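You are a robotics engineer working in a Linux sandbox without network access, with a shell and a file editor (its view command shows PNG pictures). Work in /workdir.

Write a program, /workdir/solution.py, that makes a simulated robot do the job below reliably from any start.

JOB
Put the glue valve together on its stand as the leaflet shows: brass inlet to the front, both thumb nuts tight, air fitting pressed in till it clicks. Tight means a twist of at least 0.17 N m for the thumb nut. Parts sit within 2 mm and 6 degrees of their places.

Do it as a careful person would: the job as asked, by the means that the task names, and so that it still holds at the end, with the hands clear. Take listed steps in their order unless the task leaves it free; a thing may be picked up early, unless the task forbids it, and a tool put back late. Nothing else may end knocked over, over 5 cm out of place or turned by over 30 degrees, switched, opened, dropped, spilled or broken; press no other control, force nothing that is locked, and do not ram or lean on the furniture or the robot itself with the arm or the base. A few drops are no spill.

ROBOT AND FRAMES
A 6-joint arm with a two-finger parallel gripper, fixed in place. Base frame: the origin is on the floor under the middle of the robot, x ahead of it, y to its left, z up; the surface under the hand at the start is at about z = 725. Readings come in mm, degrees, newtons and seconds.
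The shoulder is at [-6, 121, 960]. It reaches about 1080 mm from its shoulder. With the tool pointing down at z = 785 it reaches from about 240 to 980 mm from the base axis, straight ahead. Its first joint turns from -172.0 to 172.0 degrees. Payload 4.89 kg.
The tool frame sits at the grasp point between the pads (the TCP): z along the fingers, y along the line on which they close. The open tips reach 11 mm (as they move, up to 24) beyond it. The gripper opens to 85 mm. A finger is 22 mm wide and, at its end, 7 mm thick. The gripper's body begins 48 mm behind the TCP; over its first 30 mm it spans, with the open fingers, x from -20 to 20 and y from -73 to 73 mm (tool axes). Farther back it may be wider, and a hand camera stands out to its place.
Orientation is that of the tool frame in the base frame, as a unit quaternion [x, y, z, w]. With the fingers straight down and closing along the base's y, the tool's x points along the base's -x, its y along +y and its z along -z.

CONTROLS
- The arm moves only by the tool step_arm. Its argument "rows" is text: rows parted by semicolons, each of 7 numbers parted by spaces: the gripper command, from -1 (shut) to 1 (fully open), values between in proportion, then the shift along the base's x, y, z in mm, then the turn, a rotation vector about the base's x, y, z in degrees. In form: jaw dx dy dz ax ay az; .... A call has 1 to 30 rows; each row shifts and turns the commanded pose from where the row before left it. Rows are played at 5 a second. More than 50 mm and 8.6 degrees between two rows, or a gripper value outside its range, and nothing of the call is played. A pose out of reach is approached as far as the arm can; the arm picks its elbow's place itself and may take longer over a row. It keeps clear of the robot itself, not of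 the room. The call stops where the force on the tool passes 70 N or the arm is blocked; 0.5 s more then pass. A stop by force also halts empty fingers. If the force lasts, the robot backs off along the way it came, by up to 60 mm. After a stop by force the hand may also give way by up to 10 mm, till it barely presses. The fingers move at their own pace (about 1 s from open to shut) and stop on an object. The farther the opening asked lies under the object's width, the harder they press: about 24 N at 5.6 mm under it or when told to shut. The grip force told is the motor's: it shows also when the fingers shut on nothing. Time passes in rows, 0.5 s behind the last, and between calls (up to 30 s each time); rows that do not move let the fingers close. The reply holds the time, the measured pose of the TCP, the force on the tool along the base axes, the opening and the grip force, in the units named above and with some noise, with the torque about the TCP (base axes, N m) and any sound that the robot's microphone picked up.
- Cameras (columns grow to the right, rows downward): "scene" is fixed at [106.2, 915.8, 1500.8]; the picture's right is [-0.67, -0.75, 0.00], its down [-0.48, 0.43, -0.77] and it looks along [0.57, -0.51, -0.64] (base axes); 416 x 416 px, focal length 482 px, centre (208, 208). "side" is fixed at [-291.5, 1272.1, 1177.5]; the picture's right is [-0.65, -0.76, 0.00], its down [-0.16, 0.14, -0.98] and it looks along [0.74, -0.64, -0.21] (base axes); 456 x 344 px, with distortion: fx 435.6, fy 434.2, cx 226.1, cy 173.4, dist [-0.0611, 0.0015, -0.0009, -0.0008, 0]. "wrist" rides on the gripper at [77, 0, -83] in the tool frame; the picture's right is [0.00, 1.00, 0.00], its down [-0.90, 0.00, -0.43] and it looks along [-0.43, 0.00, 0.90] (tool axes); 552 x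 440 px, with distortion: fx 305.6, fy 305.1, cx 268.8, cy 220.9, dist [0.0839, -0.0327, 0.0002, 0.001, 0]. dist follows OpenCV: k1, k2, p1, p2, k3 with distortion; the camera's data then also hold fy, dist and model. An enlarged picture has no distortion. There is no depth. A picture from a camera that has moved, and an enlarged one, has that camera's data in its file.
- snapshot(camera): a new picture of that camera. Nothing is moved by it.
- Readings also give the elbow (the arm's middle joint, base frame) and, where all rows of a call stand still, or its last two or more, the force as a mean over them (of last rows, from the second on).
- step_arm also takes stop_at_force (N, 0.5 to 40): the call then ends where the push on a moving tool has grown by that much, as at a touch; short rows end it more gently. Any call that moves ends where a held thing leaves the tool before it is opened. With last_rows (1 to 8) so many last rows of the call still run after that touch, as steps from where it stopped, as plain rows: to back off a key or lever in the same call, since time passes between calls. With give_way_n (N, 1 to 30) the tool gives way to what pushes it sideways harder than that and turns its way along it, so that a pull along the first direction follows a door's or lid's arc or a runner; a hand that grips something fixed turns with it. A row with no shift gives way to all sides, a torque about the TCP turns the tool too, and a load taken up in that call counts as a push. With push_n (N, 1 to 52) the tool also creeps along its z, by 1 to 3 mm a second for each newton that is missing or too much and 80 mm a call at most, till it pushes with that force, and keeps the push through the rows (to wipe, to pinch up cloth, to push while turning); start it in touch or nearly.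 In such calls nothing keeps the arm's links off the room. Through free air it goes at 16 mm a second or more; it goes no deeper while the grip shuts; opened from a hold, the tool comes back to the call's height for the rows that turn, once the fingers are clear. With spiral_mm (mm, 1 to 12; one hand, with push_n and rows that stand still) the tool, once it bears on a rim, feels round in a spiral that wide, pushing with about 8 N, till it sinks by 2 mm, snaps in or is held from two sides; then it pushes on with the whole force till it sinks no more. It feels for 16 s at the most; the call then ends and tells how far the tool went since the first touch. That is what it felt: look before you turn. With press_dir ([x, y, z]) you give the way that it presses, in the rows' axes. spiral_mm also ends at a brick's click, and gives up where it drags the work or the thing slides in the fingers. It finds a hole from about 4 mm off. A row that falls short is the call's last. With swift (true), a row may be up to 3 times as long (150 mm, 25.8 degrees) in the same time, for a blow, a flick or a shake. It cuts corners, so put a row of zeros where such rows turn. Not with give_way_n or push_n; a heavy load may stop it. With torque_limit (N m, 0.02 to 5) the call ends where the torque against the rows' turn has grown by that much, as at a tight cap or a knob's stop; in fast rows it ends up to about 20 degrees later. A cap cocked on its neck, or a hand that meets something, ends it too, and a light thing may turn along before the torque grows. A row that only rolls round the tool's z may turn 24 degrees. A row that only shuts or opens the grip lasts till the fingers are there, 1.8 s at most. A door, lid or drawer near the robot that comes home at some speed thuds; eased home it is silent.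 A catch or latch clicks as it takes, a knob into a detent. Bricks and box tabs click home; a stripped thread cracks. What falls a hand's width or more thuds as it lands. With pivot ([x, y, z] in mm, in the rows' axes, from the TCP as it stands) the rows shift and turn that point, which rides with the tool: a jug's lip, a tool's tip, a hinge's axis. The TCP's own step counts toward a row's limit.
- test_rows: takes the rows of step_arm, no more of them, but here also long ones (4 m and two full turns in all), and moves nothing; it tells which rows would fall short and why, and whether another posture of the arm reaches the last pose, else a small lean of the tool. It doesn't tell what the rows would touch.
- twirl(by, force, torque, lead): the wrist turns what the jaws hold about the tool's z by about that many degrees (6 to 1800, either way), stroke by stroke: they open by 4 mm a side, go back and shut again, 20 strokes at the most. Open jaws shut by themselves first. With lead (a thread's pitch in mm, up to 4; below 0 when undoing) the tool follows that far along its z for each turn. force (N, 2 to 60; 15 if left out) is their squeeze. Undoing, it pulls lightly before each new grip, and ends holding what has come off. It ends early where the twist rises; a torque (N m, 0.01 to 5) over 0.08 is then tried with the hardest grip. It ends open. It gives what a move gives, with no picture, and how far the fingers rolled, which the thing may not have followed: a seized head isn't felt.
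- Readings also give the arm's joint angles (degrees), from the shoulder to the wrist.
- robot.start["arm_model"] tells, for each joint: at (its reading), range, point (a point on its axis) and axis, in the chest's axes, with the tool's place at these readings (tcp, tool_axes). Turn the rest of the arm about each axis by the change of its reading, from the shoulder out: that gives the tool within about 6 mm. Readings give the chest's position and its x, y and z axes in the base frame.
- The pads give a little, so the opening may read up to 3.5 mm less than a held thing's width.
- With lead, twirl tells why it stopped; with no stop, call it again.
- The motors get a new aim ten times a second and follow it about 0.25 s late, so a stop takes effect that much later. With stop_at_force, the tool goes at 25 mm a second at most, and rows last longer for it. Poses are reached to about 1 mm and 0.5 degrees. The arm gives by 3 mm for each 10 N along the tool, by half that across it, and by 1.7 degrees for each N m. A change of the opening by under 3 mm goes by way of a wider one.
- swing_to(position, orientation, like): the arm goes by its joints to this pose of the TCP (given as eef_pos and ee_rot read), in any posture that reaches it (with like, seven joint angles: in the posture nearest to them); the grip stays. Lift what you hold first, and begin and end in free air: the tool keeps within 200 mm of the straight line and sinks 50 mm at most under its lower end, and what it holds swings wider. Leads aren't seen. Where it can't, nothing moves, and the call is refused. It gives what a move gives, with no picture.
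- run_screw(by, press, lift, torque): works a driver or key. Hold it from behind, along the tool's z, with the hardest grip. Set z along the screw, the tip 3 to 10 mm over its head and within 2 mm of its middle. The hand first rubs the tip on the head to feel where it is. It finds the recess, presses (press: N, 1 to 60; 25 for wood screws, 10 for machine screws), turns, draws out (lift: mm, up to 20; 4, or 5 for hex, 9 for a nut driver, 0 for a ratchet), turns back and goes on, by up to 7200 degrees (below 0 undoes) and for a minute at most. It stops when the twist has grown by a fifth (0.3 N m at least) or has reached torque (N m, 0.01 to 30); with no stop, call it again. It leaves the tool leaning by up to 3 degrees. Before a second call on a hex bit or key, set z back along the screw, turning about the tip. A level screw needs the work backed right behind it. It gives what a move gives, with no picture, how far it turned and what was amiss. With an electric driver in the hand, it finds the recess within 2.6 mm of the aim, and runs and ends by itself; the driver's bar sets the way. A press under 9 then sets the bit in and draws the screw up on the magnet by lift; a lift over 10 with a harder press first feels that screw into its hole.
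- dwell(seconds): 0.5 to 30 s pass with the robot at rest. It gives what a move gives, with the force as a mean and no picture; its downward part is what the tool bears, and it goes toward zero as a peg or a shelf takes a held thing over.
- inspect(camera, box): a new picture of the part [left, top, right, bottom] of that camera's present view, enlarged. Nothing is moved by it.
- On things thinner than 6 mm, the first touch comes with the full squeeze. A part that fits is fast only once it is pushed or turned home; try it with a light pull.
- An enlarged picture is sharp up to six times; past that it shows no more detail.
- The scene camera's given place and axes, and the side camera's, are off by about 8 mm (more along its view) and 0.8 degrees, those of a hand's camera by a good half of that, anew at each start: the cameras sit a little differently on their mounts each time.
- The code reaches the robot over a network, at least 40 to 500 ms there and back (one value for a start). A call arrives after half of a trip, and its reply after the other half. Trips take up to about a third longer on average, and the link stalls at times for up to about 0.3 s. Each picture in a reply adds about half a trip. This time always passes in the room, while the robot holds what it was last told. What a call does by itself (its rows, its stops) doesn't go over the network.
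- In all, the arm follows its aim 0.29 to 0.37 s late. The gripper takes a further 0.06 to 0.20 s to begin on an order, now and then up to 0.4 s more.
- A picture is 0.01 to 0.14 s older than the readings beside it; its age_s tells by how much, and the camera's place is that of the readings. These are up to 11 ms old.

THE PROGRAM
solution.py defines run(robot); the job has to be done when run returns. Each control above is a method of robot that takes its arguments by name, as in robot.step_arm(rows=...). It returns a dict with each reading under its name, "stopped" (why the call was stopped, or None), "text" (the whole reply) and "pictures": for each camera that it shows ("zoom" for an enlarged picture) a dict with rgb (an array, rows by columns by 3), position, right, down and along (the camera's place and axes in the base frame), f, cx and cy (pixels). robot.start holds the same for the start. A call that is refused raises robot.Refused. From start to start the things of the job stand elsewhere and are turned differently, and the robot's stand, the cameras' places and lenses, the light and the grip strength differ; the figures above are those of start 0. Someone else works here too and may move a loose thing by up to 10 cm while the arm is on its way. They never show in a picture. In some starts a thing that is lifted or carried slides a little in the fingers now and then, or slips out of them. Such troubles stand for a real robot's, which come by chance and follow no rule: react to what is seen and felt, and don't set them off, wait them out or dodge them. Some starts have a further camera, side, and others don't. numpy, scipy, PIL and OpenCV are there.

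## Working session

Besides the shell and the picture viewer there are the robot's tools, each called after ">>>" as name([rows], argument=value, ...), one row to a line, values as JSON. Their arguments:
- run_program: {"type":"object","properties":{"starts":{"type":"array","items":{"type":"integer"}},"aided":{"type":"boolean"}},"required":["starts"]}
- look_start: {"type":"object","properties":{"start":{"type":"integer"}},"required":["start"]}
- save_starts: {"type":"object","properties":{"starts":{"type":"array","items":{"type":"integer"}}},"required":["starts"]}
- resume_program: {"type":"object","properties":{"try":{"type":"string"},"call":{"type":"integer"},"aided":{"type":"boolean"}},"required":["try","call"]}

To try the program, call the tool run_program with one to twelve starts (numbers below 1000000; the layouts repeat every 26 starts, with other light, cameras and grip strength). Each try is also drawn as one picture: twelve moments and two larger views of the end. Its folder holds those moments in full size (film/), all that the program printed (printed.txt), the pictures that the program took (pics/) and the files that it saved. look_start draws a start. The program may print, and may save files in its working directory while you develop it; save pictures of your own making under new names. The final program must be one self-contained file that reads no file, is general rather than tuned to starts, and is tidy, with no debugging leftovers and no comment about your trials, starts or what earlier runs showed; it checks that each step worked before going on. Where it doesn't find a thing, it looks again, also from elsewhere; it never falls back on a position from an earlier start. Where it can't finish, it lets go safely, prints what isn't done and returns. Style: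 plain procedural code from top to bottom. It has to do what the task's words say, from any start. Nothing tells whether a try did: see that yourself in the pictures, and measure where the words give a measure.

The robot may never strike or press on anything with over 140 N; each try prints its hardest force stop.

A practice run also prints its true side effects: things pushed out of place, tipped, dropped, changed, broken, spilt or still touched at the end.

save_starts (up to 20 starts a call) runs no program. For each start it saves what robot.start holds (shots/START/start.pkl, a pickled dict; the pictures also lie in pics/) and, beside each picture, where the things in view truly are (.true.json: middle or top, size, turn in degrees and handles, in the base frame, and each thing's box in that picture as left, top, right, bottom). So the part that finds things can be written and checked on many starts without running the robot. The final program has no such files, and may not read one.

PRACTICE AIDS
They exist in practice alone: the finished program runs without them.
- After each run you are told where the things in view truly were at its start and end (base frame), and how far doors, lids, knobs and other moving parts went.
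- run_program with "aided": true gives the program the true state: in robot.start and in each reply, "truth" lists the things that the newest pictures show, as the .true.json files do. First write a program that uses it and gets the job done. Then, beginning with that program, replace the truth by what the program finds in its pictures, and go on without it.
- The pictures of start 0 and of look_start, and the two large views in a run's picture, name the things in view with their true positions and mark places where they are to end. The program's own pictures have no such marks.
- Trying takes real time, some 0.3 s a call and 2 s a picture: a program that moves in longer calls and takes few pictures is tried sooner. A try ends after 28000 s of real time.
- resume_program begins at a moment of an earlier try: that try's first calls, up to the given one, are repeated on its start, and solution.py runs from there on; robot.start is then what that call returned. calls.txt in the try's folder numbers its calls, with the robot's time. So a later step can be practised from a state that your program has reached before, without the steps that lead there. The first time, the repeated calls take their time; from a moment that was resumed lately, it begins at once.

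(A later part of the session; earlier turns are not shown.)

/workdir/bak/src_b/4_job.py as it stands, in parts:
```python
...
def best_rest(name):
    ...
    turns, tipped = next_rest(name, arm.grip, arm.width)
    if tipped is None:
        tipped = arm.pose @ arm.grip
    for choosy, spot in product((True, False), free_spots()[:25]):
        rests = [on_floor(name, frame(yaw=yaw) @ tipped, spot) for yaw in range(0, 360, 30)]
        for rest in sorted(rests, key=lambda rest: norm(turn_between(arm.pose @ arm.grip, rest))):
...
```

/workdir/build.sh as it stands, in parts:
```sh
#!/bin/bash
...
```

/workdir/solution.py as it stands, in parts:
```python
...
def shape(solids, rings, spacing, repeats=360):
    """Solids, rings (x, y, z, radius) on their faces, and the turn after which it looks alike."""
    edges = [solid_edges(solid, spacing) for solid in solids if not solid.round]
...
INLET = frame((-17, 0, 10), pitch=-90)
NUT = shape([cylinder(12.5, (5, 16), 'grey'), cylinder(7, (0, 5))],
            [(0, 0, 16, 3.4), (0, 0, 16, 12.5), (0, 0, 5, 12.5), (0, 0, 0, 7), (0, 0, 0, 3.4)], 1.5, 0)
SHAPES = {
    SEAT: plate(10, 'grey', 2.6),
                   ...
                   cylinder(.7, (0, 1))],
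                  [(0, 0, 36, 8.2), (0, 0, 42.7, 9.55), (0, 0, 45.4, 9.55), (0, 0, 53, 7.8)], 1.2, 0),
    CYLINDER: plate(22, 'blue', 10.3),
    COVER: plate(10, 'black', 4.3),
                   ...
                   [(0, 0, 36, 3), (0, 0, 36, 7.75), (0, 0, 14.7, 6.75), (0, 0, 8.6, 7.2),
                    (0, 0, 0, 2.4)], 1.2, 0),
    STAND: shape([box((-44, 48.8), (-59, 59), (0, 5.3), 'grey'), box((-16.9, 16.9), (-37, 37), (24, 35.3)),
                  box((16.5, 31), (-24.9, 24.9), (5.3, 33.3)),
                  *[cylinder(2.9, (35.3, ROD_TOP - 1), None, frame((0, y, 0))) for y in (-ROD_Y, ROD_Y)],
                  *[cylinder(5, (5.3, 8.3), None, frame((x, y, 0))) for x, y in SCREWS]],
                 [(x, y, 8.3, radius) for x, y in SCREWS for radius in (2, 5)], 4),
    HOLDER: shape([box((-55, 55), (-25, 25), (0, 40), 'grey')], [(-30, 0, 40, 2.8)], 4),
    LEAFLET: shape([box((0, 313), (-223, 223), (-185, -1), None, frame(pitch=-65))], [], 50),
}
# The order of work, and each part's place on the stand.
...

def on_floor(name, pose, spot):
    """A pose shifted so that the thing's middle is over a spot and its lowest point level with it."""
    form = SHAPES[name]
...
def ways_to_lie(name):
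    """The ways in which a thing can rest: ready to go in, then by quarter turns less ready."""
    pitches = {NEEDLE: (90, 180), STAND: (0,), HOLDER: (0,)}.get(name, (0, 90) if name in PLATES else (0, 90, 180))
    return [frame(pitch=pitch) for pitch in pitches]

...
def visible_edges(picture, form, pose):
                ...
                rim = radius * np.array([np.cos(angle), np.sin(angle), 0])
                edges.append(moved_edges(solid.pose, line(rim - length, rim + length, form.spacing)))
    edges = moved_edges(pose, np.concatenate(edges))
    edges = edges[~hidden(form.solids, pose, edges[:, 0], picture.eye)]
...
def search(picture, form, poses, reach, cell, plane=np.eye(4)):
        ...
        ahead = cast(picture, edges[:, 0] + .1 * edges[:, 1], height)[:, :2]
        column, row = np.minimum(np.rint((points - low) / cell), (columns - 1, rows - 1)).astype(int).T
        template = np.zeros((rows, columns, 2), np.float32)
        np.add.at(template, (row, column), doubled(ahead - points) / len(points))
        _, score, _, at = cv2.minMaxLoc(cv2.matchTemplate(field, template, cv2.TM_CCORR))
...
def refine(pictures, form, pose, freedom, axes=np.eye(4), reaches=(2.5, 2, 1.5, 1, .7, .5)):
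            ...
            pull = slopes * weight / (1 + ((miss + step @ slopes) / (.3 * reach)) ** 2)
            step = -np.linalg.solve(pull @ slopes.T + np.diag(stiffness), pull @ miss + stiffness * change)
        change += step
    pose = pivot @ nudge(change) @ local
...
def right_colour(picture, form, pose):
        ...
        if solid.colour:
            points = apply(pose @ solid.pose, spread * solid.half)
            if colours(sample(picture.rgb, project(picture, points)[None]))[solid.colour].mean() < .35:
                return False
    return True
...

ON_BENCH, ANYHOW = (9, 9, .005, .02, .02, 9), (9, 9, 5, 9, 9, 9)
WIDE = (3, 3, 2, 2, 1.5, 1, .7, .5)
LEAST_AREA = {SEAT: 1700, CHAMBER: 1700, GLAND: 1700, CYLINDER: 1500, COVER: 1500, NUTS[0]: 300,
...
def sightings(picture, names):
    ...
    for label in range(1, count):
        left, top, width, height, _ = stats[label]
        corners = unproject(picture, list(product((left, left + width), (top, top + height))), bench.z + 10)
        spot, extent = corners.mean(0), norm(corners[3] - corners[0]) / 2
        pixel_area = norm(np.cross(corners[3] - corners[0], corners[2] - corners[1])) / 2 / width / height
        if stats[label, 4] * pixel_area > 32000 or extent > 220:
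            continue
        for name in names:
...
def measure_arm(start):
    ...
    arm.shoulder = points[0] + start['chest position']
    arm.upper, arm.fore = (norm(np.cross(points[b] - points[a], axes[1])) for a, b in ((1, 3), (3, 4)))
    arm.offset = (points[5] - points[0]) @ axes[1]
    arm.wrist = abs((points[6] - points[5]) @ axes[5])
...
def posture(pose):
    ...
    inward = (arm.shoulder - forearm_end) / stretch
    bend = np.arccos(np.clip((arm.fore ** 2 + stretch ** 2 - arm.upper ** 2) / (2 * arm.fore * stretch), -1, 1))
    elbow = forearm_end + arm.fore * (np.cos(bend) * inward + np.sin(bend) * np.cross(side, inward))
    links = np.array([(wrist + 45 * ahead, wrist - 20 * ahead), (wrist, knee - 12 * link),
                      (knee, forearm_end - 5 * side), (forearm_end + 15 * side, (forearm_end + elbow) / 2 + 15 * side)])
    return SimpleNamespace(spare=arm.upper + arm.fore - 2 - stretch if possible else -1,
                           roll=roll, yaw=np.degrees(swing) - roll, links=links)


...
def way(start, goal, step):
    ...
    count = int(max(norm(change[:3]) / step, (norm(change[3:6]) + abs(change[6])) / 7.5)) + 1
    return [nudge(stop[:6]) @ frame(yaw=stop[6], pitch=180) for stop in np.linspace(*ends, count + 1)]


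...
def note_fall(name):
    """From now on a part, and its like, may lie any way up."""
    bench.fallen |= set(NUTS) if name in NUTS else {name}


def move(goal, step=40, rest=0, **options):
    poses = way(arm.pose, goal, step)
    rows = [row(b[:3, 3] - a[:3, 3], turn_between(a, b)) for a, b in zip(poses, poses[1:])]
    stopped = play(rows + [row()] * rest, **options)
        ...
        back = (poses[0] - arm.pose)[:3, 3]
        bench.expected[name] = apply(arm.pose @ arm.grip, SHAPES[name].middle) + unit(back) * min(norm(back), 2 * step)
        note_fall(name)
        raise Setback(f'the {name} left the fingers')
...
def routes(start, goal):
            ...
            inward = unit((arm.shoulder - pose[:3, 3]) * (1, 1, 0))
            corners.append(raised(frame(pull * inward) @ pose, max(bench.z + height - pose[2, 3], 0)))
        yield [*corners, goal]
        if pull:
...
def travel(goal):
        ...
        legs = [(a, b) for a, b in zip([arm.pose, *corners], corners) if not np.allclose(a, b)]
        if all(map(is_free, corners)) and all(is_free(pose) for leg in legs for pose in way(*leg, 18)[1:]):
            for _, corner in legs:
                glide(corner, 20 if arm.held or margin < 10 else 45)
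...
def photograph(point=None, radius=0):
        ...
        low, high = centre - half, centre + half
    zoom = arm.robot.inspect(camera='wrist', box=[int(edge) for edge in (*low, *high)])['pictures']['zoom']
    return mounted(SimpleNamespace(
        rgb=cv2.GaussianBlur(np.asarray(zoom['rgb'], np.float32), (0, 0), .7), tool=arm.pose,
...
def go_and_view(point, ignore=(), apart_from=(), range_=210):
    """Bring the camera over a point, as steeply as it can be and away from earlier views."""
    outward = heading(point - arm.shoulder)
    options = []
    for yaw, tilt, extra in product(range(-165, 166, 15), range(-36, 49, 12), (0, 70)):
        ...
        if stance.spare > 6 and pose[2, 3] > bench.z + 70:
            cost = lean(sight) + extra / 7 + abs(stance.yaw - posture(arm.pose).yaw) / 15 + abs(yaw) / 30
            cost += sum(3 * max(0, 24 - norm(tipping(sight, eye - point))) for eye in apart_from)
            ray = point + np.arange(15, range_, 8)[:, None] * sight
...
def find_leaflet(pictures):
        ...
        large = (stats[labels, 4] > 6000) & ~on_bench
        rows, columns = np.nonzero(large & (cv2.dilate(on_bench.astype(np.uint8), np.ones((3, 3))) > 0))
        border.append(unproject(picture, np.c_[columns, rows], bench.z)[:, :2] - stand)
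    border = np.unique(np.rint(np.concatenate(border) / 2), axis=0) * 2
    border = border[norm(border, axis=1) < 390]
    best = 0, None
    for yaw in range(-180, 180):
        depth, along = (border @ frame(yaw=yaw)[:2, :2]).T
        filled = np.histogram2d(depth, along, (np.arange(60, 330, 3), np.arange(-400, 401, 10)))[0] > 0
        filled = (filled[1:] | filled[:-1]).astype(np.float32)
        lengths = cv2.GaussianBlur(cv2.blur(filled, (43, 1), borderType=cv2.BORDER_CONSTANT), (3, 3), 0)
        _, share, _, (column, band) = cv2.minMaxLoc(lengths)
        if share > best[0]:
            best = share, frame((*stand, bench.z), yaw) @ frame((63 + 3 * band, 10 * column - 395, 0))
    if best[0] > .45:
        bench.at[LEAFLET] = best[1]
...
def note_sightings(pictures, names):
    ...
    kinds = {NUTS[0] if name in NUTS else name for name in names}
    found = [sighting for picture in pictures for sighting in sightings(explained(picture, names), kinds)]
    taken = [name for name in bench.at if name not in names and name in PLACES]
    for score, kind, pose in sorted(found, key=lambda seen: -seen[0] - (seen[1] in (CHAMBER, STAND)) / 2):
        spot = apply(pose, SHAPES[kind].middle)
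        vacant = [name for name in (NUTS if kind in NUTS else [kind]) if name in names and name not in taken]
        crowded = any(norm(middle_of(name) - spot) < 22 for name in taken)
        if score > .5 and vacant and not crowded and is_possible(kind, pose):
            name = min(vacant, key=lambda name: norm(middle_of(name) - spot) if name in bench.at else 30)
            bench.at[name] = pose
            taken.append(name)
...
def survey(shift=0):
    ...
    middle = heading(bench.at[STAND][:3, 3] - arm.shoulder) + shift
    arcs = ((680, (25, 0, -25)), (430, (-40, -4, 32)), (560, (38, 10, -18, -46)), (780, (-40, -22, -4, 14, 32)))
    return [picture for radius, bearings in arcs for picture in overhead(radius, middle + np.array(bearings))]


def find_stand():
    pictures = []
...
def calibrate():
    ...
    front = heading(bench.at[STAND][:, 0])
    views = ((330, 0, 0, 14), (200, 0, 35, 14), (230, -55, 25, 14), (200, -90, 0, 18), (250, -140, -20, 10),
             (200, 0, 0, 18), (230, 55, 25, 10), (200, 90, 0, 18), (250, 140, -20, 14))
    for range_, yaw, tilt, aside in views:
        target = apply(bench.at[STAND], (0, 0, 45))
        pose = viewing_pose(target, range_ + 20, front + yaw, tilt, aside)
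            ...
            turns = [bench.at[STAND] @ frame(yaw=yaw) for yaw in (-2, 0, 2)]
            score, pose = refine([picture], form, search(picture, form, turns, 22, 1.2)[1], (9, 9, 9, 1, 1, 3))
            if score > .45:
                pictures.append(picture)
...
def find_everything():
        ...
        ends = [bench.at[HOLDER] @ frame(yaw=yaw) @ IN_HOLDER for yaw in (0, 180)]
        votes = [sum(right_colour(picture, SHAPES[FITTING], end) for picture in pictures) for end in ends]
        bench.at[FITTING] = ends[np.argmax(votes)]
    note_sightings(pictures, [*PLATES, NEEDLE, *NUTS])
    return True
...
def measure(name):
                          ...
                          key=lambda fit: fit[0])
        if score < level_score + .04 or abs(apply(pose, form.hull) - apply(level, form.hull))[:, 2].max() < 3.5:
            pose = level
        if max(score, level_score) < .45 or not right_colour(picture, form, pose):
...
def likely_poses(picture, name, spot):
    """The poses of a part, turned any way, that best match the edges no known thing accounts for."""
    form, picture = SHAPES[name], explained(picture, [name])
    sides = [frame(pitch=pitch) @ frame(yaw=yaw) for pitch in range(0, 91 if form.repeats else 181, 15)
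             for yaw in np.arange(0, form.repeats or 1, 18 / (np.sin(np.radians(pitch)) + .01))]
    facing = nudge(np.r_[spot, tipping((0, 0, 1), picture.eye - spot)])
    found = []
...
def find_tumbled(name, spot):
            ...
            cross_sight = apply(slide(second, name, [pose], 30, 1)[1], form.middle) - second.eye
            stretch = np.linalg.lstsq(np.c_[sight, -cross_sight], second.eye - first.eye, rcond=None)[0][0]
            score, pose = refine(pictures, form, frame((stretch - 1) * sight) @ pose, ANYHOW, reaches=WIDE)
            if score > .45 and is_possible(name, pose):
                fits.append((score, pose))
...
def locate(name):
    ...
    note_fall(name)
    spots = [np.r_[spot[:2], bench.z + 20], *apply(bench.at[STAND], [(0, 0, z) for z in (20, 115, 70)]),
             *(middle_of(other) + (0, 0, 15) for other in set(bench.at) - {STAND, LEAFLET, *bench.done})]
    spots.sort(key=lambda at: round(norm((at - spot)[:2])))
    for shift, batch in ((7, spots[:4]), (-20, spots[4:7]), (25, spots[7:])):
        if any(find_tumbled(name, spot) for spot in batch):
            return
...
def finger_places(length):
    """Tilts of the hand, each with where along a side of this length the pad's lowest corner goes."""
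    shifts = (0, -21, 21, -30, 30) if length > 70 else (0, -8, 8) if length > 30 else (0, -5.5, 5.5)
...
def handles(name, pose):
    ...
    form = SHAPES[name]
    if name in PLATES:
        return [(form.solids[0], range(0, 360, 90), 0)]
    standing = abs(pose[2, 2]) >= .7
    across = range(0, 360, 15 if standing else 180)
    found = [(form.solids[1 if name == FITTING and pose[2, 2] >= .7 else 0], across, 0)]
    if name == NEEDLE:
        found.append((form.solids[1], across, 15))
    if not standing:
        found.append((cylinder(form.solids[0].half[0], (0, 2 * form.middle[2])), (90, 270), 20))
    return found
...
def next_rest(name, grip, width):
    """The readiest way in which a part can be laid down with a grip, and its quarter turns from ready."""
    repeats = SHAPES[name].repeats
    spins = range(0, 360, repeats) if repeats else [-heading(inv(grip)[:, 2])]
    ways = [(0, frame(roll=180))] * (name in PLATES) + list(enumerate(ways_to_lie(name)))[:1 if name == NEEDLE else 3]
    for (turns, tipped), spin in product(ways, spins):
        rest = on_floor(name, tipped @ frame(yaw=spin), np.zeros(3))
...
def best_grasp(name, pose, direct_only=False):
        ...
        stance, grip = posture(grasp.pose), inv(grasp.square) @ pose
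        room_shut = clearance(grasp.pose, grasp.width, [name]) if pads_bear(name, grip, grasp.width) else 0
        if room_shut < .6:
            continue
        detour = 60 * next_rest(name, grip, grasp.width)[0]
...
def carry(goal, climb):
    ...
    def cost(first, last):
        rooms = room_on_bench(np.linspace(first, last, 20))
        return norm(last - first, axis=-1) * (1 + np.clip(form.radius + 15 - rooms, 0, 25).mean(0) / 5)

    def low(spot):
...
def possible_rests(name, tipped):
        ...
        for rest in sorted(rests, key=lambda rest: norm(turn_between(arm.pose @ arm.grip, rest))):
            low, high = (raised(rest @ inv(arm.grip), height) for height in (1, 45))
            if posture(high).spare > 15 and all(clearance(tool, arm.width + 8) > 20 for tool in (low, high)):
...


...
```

```bash
cd /workdir && rm -rf bak/src_d && cp -r src bak/src_d && cp solution.py /tmp/before.py && cat > /tmp/e.py <<'EOF'
exec(open('/workdir/dev/ed.py').read())
sub("""            [(0, 0, 16, 3.4), (0, 0, 16, 12.5), (0, 0, 5, 12.5), (0, 0, 0, 7), (0, 0, 0, 3.4)], 1.5, 0)""",
"""            [(0, 0, 16, 3.4), (0, 0, 16, 12.5), (0, 0, 5, 12.5), (0, 0, 0, 7), (0, 0, 0, 3.4)],
            spacing=1.5, repeats=0)""")
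sub("""(0, 0, 53, 7.8)], 1.2, 0),""","""(0, 0, 53, 7.8)],
                  spacing=1.2, repeats=0),""")
sub("""(0, 0, 0, 2.4)], 1.2, 0),""","""(0, 0, 0, 2.4)],
                   spacing=1.2, repeats=0),""")
sub("""'grey'), box((-16.9, 16.9), (-37, 37), (24, 35.3)),""","""'grey'),
                  box((-16.9, 16.9), (-37, 37), (24, 35.3)),""")
sub("""frame((0, y, 0))) for y in (-ROD_Y, ROD_Y)],""","""frame((0, y, 0)))
                    for y in (-ROD_Y, ROD_Y)],""")
sub("for radius in (2, 5)], 4),","for radius in (2, 5)], spacing=4),")
sub("[(-30, 0, 40, 2.8)], 4),","[(-30, 0, 40, 2.8)], spacing=4),")
sub("""(-185, -1), None, frame(pitch=-65))], [], 50),""","""(-185, -1), None, frame(pitch=-65))], [],
                   spacing=50),""")
sub('''"""Solids, rings (x, y, z, radius) on their faces, and the turn after which it looks alike."""''',
'''"""A thing made of solids, with rings (x, y, z, radius) on their faces.

    spacing parts the points on its edges. It looks alike after a turn by repeats (0: any turn).
    """''')
sub('''"""A pose shifted so that the thing's middle is over a spot and its lowest point level with it."""''',
'''"""The pose shifted so that the thing rests on a spot, with its middle over it."""''')
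sub("""    pitches = {NEEDLE: (90, 180), STAND: (0,), HOLDER: (0,)}.get(name, (0, 90) if name in PLATES else (0, 90, 180))
""","""    usual = (0, 90) if name in PLATES else (0, 90, 180)
    pitches = {NEEDLE: (90, 180), STAND: (0,), HOLDER: (0,)}.get(name, usual)
""")
sub("""                edges.append(moved_edges(solid.pose, line(rim - length, rim + length, form.spacing)))
""","""                outline = line(rim - length, rim + length, form.spacing)
                edges.append(moved_edges(solid.pose, outline))
""")
sub("""        column, row = np.minimum(np.rint((points - low) / cell), (columns - 1, rows - 1)).astype(int).T
""","""        cells = np.minimum(np.rint((points - low) / cell), (columns - 1, rows - 1)).astype(int)
""")
sub("np.add.at(template, (row, column), doubled","np.add.at(template, (cells[:, 1], cells[:, 0]), doubled")
sub("""np.diag(stiffness), pull @ miss + stiffness * change)""","""np.diag(stiffness),
                                    pull @ miss + stiffness * change)""")
sub("""            points = apply(pose @ solid.pose, spread * solid.half)
            if colours(sample(picture.rgb, project(picture, points)[None]))[solid.colour].mean() < .35:
""","""            pixels = project(picture, apply(pose @ solid.pose, spread * solid.half))
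            if colours(sample(picture.rgb, pixels[None]))[solid.colour].mean() < .35:
""")
sub("""        left, top, width, height, _ = stats[label]
        corners = unproject(picture, list(product((left, left + width), (top, top + height))), bench.z + 10)
        spot, extent = corners.mean(0), norm(corners[3] - corners[0]) / 2
        pixel_area = norm(np.cross(corners[3] - corners[0], corners[2] - corners[1])) / 2 / width / height
        if stats[label, 4] * pixel_area > 32000 or extent > 220:
""","""        left, top, width, height, size = stats[label]
        bounds = list(product((left, left + width), (top, top + height)))
        corners = unproject(picture, bounds, bench.z + 10)
        diagonals = corners[3] - corners[0], corners[2] - corners[1]
        spot, extent = corners.mean(0), norm(diagonals[0]) / 2
        pixel_area = norm(np.cross(*diagonals)) / 2 / width / height
        if size * pixel_area > 32000 or extent > 220:
""")
sub("""    arm.upper, arm.fore = (norm(np.cross(points[b] - points[a], axes[1])) for a, b in ((1, 3), (3, 4)))
""","""    arm.upper = norm(np.cross(points[3] - points[1], axes[1]))
    arm.fore = norm(np.cross(points[4] - points[3], axes[1]))
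""")
sub("""    bend = np.arccos(np.clip((arm.fore ** 2 + stretch ** 2 - arm.upper ** 2) / (2 * arm.fore * stretch), -1, 1))
""","""    cosine = (arm.fore ** 2 + stretch ** 2 - arm.upper ** 2) / (2 * arm.fore * stretch)
    bend = np.arccos(np.clip(cosine, -1, 1))
""")
sub("""    links = np.array([(wrist + 45 * ahead, wrist - 20 * ahead), (wrist, knee - 12 * link),
                      (knee, forearm_end - 5 * side), (forearm_end + 15 * side, (forearm_end + elbow) / 2 + 15 * side)])
""","""    links = np.array([(wrist + 45 * ahead, wrist - 20 * ahead),
                      (wrist, knee - 12 * link),
                      (knee, forearm_end - 5 * side),
                      (forearm_end + 15 * side, (forearm_end + elbow) / 2 + 15 * side)])
""")
sub("""    return [nudge(stop[:6]) @ frame(yaw=stop[6], pitch=180) for stop in np.linspace(*ends, count + 1)]
""","""    stops = np.linspace(*ends, count + 1)
    return [nudge(stop[:6]) @ frame(yaw=stop[6], pitch=180) for stop in stops]
""")
sub("""def move(goal, step=40, rest=0, **options):
""",'''def move(goal, step=40, rest=0, **options):
    """Go straight toward a pose, and check that what was held still is."""
''')
sub("""        bench.expected[name] = apply(arm.pose @ arm.grip, SHAPES[name].middle) + unit(back) * min(norm(back), 2 * step)
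""","""        last_held = apply(arm.pose @ arm.grip, SHAPES[name].middle)
        bench.expected[name] = last_held + unit(back) * min(norm(back), 2 * step)
""")
sub("""            corners.append(raised(frame(pull * inward) @ pose, max(bench.z + height - pose[2, 3], 0)))
""","""            climb = max(bench.z + height - pose[2, 3], 0)
            corners.append(raised(frame(pull * inward) @ pose, climb))
""")
sub("""        if all(map(is_free, corners)) and all(is_free(pose) for leg in legs for pose in way(*leg, 18)[1:]):
""","""        between = (pose for leg in legs for pose in way(*leg, 18)[1:])
        if all(map(is_free, corners)) and all(map(is_free, between)):
""")
sub("""    zoom = arm.robot.inspect(camera='wrist', box=[int(edge) for edge in (*low, *high)])['pictures']['zoom']
""","""    window = [int(edge) for edge in (*low, *high)]
    zoom = arm.robot.inspect(camera='wrist', box=window)['pictures']['zoom']
""")
sub("""            cost = lean(sight) + extra / 7 + abs(stance.yaw - posture(arm.pose).yaw) / 15 + abs(yaw) / 30
""","""            cost = lean(sight) + extra / 7 + abs(stance.yaw - present_yaw) / 15 + abs(yaw) / 30
""")
sub("""    outward = heading(point - arm.shoulder)
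    options = []""","""    outward, present_yaw = heading(point - arm.shoulder), posture(arm.pose).yaw
    options = []""")
sub("""        rows, columns = np.nonzero(large & (cv2.dilate(on_bench.astype(np.uint8), np.ones((3, 3))) > 0))
""","""        beside_bench = cv2.dilate(on_bench.astype(np.uint8), np.ones((3, 3))) > 0
        rows, columns = np.nonzero(large & beside_bench)
""")
sub("""    best = 0, None
    for yaw in range(-180, 180):""","""    bins = np.arange(60, 330, 3), np.arange(-400, 401, 10)
    best = 0, None
    for yaw in range(-180, 180):""")
sub("""(np.arange(60, 330, 3), np.arange(-400, 401, 10)))[0] > 0""","""bins)[0] > 0""")
sub("""        lengths = cv2.GaussianBlur(cv2.blur(filled, (43, 1), borderType=cv2.BORDER_CONSTANT), (3, 3), 0)
        _, share, _, (column, band) = cv2.minMaxLoc(lengths)
""","""        lengths = cv2.blur(filled, (43, 1), borderType=cv2.BORDER_CONSTANT)
        _, share, _, (column, band) = cv2.minMaxLoc(cv2.GaussianBlur(lengths, (3, 3), 0))
""")
sub("""            best = share, frame((*stand, bench.z), yaw) @ frame((63 + 3 * band, 10 * column - 395, 0))
""","""            foot = frame((63 + 3 * band, 10 * column - 395, 0))
            best = share, frame((*stand, bench.z), yaw) @ foot
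""")
sub("""    found = [sighting for picture in pictures for sighting in sightings(explained(picture, names), kinds)]
""","""    found = [seen for picture in pictures for seen in sightings(explained(picture, names), kinds)]
    found.sort(key=lambda seen: -seen[0] - (seen[1] in (CHAMBER, STAND)) / 2)
""")
sub("""in sorted(found, key=lambda seen: -seen[0] - (seen[1] in (CHAMBER, STAND)) / 2):""","in found:")
sub("""        vacant = [name for name in (NUTS if kind in NUTS else [kind]) if name in names and name not in taken]
""","""        vacant = [name for name in alike(kind) if name in names and name not in taken]
""")
sub("""            name = min(vacant, key=lambda name: norm(middle_of(name) - spot) if name in bench.at else 30)
""","""            moves = [norm(middle_of(name) - spot) if name in bench.at else 30 for name in vacant]
            name = vacant[np.argmin(moves)]
""")
sub("""def on_floor(name, pose, spot):""","""def alike(name):
    return NUTS if name in NUTS else (name,)


def on_floor(name, pose, spot):""")
sub("bench.fallen |= set(NUTS) if name in NUTS else {name}","bench.fallen.update(alike(name))")
sub("""    arcs = ((680, (25, 0, -25)), (430, (-40, -4, 32)), (560, (38, 10, -18, -46)), (780, (-40, -22, -4, 14, 32)))
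    return [picture for radius, bearings in arcs for picture in overhead(radius, middle + np.array(bearings))]
""","""    arcs = ((680, (25, 0, -25)), (430, (-40, -4, 32)),
            (560, (38, 10, -18, -46)), (780, (-40, -22, -4, 14, 32)))
    return [picture for radius, bearings in arcs
            for picture in overhead(radius, middle + np.array(bearings))]
""")
sub("""    views = ((330, 0, 0, 14), (200, 0, 35, 14), (230, -55, 25, 14), (200, -90, 0, 18), (250, -140, -20, 10),
             (200, 0, 0, 18), (230, 55, 25, 10), (200, 90, 0, 18), (250, 140, -20, 14))
""","""    views = ((330, 0, 0, 14), (200, 0, 35, 14), (230, -55, 25, 14),
             (200, -90, 0, 18), (250, -140, -20, 10), (200, 0, 0, 18),
             (230, 55, 25, 10), (200, 90, 0, 18), (250, 140, -20, 14))
""")
sub("""            score, pose = refine([picture], form, search(picture, form, turns, 22, 1.2)[1], (9, 9, 9, 1, 1, 3))
""","""            rough = search(picture, form, turns, 22, 1.2)[1]
            score, pose = refine([picture], form, rough, (9, 9, 9, 1, 1, 3))
""")
sub("""        votes = [sum(right_colour(picture, SHAPES[FITTING], end) for picture in pictures) for end in ends]
""","""        votes = [sum(right_colour(picture, SHAPES[FITTING], end) for picture in pictures)
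                 for end in ends]
""")
sub("""        if score < level_score + .04 or abs(apply(pose, form.hull) - apply(level, form.hull))[:, 2].max() < 3.5:
""","""        propped = abs(apply(pose, form.hull) - apply(level, form.hull))[:, 2].max()
        if score < level_score + .04 or propped < 3.5:
""")
sub('''"""The poses of a part, turned any way, that best match the edges no known thing accounts for."""''',
'''"""The poses of a part, turned any way, that best match the edges not yet accounted for."""''')
sub("""    sides = [frame(pitch=pitch) @ frame(yaw=yaw) for pitch in range(0, 91 if form.repeats else 181, 15)
""","""    sides = [frame(pitch=pitch) @ frame(yaw=yaw)
             for pitch in range(0, 91 if form.repeats else 181, 15)
""")
sub("""            stretch = np.linalg.lstsq(np.c_[sight, -cross_sight], second.eye - first.eye, rcond=None)[0][0]
            score, pose = refine(pictures, form, frame((stretch - 1) * sight) @ pose, ANYHOW, reaches=WIDE)
""","""            stretch = np.linalg.pinv(np.c_[sight, -cross_sight])[0] @ (second.eye - first.eye)
            crossing = frame((stretch - 1) * sight) @ pose
            score, pose = refine(pictures, form, crossing, ANYHOW, reaches=WIDE)
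""")
sub("""    spots = [np.r_[spot[:2], bench.z + 20], *apply(bench.at[STAND], [(0, 0, z) for z in (20, 115, 70)]),
             *(middle_of(other) + (0, 0, 15) for other in set(bench.at) - {STAND, LEAFLET, *bench.done})]
""","""    loose = [other for other in bench.at if other not in (STAND, LEAFLET, *bench.done)]
    spots = [np.r_[spot[:2], bench.z + 20],
             *apply(bench.at[STAND], [(0, 0, z) for z in (20, 115, 70)]),
             *(middle_of(other) + (0, 0, 15) for other in loose)]
""")
sub("if any(find_tumbled(name, spot) for spot in batch):","if any(find_tumbled(name, at) for at in batch):")
sub('''"""Tilts of the hand, each with where along a side of this length the pad's lowest corner goes."""''',
'''"""Tilts of the hand, each with a place along a side for the pad's lowest corner."""''')
fn('grasps','''
def grasps_on(name, pose, solid, yaw, awkwardness):
    """The ways to grip a part by one solid from one heading. With a direct one it can go in."""
    level, half = upright_frame(solid, pose)
    length, width = 2 * half[[1, 0] if yaw % 180 == 90 else [0, 1]]
    lowest = apply(inv(level) @ pose, SHAPES[name].hull)[:, 2].min() + 1.5
    standing = solid.round and abs(pose[2, 2]) >= .7
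    lying = solid.round and not standing
    rolling = lying and yaw % 180 == 0
    slews = (0,) if standing else (0, -15, 15, -30, 30) if rolling else (0, -11, 11, -22, 22)
    for slew, (tilt, shift), less in product(slews, finger_places(length), (0, 2.5, 5)):
        roll, skew = (slew, 0) if rolling else (0, slew)
        slant = 11 * np.sin(np.radians(tilt))
        height = max(lowest + abs(slant), half[2] - (17 if lying else 13)) + less
        base = level @ frame(yaw=yaw, roll=roll)
        tips = base @ frame((shift + slant, 0, height))
        hand = frame(pitch=180 - tilt) @ frame((0, 0, -fingertip(width)))
        tool = tips @ frame(yaw=skew) @ hand
        way_in = -pose[:3, 2] @ tool[:3, :3]
        if name == NEEDLE and lying:
            direct = abs(lean(way_in) - 45) < 1 and way_in[0] > 0 and not awkwardness
        else:
            balanced = abs(shift) < (1 if standing else 25)
            direct = lean(way_in) < 1 and width < 40 and balanced and not skew
        cost = abs(tilt) / 4 + abs(roll) / 2 + 2 * abs(skew) + abs(shift) / 2 + 3 * less
        cost += awkwardness + 50 * (not direct)
        cost += sum(40 for failed in arm.failures
                    if norm((failed - tool)[:, 3]) < 15 and norm(turn_between(failed, tool)) < 20)
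        yield SimpleNamespace(pose=tool, square=tips @ hand, up=base[:3, 2], width=width,
                              direct=direct, cost=cost)


def grasps(name, pose):
    """All ways to grip a part, the plainest first."""
    found = [grasp for solid, yaws, awkwardness in handles(name, pose) for yaw in yaws
             for grasp in grasps_on(name, pose, solid, yaw, awkwardness)]
    return sorted(found, key=lambda grasp: grasp.cost)
''')
sub('''"""The readiest way in which a part can be laid down with a grip, and its quarter turns from ready."""''',
'''"""The readiest way to lay a part down with a grip: its quarter turns from ready, its pose."""''')
sub("""    ways = [(0, frame(roll=180))] * (name in PLATES) + list(enumerate(ways_to_lie(name)))[:1 if name == NEEDLE else 3]
""","""    ways = list(enumerate(ways_to_lie(name)))[:1 if name == NEEDLE else 3]
    if name in PLATES:
        ways.insert(0, (0, frame(roll=180)))
""")
sub("""        room_shut = clearance(grasp.pose, grasp.width, [name]) if pads_bear(name, grip, grasp.width) else 0
        if room_shut < .6:
""","""        if not pads_bear(name, grip, grasp.width):
            continue
        room_shut = clearance(grasp.pose, grasp.width, [name])
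        if room_shut < .6:
""")
sub("""        return norm(last - first, axis=-1) * (1 + np.clip(form.radius + 15 - rooms, 0, 25).mean(0) / 5)
""","""        crowding = np.clip(form.radius + 15 - rooms, 0, 25).mean(0)
        return norm(last - first, axis=-1) * (1 + crowding / 5)
""")
sub("""            low, high = (raised(rest @ inv(arm.grip), height) for height in (1, 45))
            if posture(high).spare > 15 and all(clearance(tool, arm.width + 8) > 20 for tool in (low, high)):
""","""            low, high = (raised(rest @ inv(arm.grip), height) for height in (1, 45))
            roomy = (clearance(tool, arm.width + 8) > 20 for tool in (low, high))
            if posture(high).spare > 15 and all(roomy):
""")
sub("""    rests = list(islice(possible_rests(name, arm.pose @ arm.grip if tipped is None else tipped), 20))
""","""    if tipped is None:
        tipped = arm.pose @ arm.grip
    rests = list(islice(possible_rests(name, tipped), 20))
""")
sub("""    turns = about_middle(name, pose, [arm.pose[:3, 1] * angle for angle in (0, -6, 6, -14, 14, -24, 24)])
""","""    turns = about_middle(name, pose, np.outer((0, -6, 6, -14, 14, -24, 24), arm.pose[:3, 1]))
""")
sub("""    scores, poses = zip(*(refine([picture], form, start, (5, 1, 5, .5, 5, .5), arm.pose) for start in starts))
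""","""    scores, poses = zip(*(refine([picture], form, start, IN_HAND, arm.pose) for start in starts))
""")
sub("""ON_BENCH, ANYHOW = (9, 9, .005, .02, .02, 9), (9, 9, 5, 9, 9, 9)
""","""ON_BENCH, IN_HAND, ANYHOW = (9, 9, .005, .02, .02, 9), (5, 1, 5, .5, 5, .5), (9, 9, 5, 9, 9, 9)
""")
sub("""    over = raised(place, ROD_TOP + (22 if name == FITTING else 14) - PLACES[name][2]) @ inv(arm.grip)
""","""    height = ROD_TOP + (22 if name == FITTING else 14) - PLACES[name][2]
    over = raised(place, height) @ inv(arm.grip)
""")
sub('''"""Lower the held part to within slack of a goal; where it catches, feel round for the way in."""''',
'''"""Lower the held part to within slack of a goal; if it catches, feel round for the way in."""''')
sub("""        stopped = take_readings(arm.robot.twirl(by=1800, force=15, torque=TIGHT + .015, lead=1))['stopped']
        if stopped:
            break
    if 'twist' not in (stopped or ''):
""","""        reply = take_readings(arm.robot.twirl(by=1800, force=15, torque=TIGHT + .015, lead=1))
        if reply['stopped']:
            break
    if 'twist' not in (reply['stopped'] or ''):
""")
sub("""    put = put_plate if name in PLATES else put_nut if name in NUTS else put_needle if name == NEEDLE else put_fitting
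    put(name)
""","""    if name in PLATES:
        put_plate(name)
    elif name == NEEDLE:
        put_needle(name)
    elif name in NUTS:
        put_nut(name)
    else:
        put_fitting(name)
""")
EOF
python3 /tmp/e.py; ./build.sh; awk 'length > 100 {print FILENAME":"FNR": "$0}' src/[0-9]*.py; python3 -m pyflakes solution.py 2>&1 | head; cat dev/lib.py | head -40; ls dev trials
```

```text
1591 solution.py
python3.13: No module named pyflakes
import glob,pickle,json,time,sys
from PIL import Image
for f in sorted(glob.glob('/workdir/src/[0-9]*.py')): exec(compile(open(f).read(),f,'exec'))
camera.correction=np.eye(4); bench.z=725.
def overlay(pic,items,crop=None,size=400):
    im=np.clip(pic.rgb*1.3,0,255).astype(np.uint8)
    if crop is None: c=np.array(im.shape[1::-1])/2;h=im.shape[1]/2
    else:
        c=project(pic,crop[0]); h=crop[1]*pic.f/norm(pic.eye-crop[0])
    k=size/2/h
    M=np.array([[k,0,size/2-k*c[0]],[0,k,size/2-k*c[1]]])
    im=cv2.warpAffine(im,M,(size,size),flags=cv2.INTER_CUBIC)
    for j,(name,pose,txt) in enumerate(items):
        for u in project(pic,visible_edges(pic,SHAPES[name],pose)[:,0]):
            v=M@[*u,1]; cv2.circle(im,(int(v[0]*16),int(v[1]*16)),10,(255,0,0),-1,cv2.LINE_AA,4)
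        cv2.putText(im,txt,(2,12+14*j),0,.42,(255,255,0))
    return im
def sheet(ims,cols,name='/workdir/pics/a.png'):
    ims=list(ims)
    while len(ims)%cols: ims.append(ims[0]*0)
    Image.fromarray(np.vstack([np.hstack(ims[i:i+cols]) for i in range(0,len(ims),cols)])).save(name)
def loadpic(f):
    if f.endswith('pkl'):
        d=pickle.load(open(f,'rb')); d=d['pictures']['zoom'] if 'pictures' in d else d
    else:
        d=json.load(open(f[:-4]+'.json')); d['rgb']=np.array(Image.open(f).convert('RGB'))
    return as_picture(d)
def restore(path):
    n,a,c,b=pickle.load(open(path,'rb')); vars(arm).update(a); vars(camera).update(c); vars(bench).update(b)
    if not hasattr(bench,'fallen'): bench.fallen=set()
    vars(arm).setdefault('failures', [])
def fp(T):
    e = Rotation.from_matrix(T[:3, :3]).as_euler('ZXY', degrees=True)
    return '[%.1f %.1f %.1f | z%.1f x%.1f y%.1f]' % (*T[:3, 3], *e)
def big(q):
    q.rgb=q.rgb.astype(np.float32); q.unexplained=np.ones(q.rgb.shape[:2],np.float32); return q
dev:
ba.py
ba2.py
base0.py
c1.py
d1.py
d2.py
dims.py
ed.py
f1.py
layouts.py
leaf.py
lib.py
m2.py
mc.py
mc2.py
meas.py
nuts.py
slips.py
t1.py
t2.py
t3.py
t4.py
tum.py
v0.py
x0.npy
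x1.npy

trials:
a.py
click.py
drop.py
flip.py
offset.py
probe.py
resume.py
resume_drop.py
tw.py
```

```bash
cd /workdir && cat > dev/equiv.py <<'EOF'
import pickle,glob,copy,dis,builtins,types,numpy as np,sys
def load(p):
    g={}; code=compile(open(p).read(),p,'exec'); exec(code,g); return g,code
A,_=load('/tmp/before.py'); B,code=load('/workdir/solution.py')
used=set()
def walk(c):
    for i in dis.get_instructions(c):
        if i.opname in('LOAD_GLOBAL','LOAD_NAME'): used.add(i.argval)
    for k in c.co_consts:
        if isinstance(k,types.CodeType): walk(k)
walk(code)
print('undefined',[n for n in used if n not in B and not hasattr(builtins,n)])
print('unused',[n for n in B if n not in used and not n.startswith('__')])
def restore(G,path):
    n,a,c,b=pickle.load(open(path,'rb')); vars(G['arm']).update(a); vars(G['camera']).update(c); vars(G['bench']).update(b)
bad=0;n=0
for p in sorted(glob.glob('runs/038_*/state*.pkl'))[::9]:
    out=[]
    for G in (A,B):
        restore(G,p); r=[]
        for name in G['PLACES']:
            if name in G['bench'].at and name not in G['bench'].done:
                g=G['best_grasp'](name,G['bench'].at[name]); r.append(np.zeros((4,4)) if g is None else g.pose)
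        out.append(np.array(r))
    n+=len(out[0]); bad+=not np.allclose(*out)
print('grasps',n,'bad',bad)
for p in sorted(glob.glob('runs/038_*/sight*.pkl'))[::6]:
    out=[]
    for G in (A,B):
        names,pics,c,b,t=pickle.load(open(p,'rb')); vars(G['camera']).update(c); vars(G['bench']).update(b)
        for q in pics: q.rgb=q.rgb.astype(np.float32); q.unexplained=np.ones(q.rgb.shape[:2],np.float32)
        r=G['note_sightings'](pics,names); out.append(np.array([G['bench'].at[k] for k in r]))
    print(p,len(out[0]),np.allclose(*out))
EOF
time python3 dev/equiv.py
```

```text
undefined []
unused ['run']
grasps 100 bad 0
runs/038_start100/sight241.pkl 1 True
runs/038_start102/sight263.pkl 2 True
runs/038_start105/sight207.pkl 3 True
runs/038_start108/sight79.pkl 8 True
runs/038_start111/sight112.pkl 2 True
real	1m50.891s
user	1m49.521s
sys	0m1.508s
```

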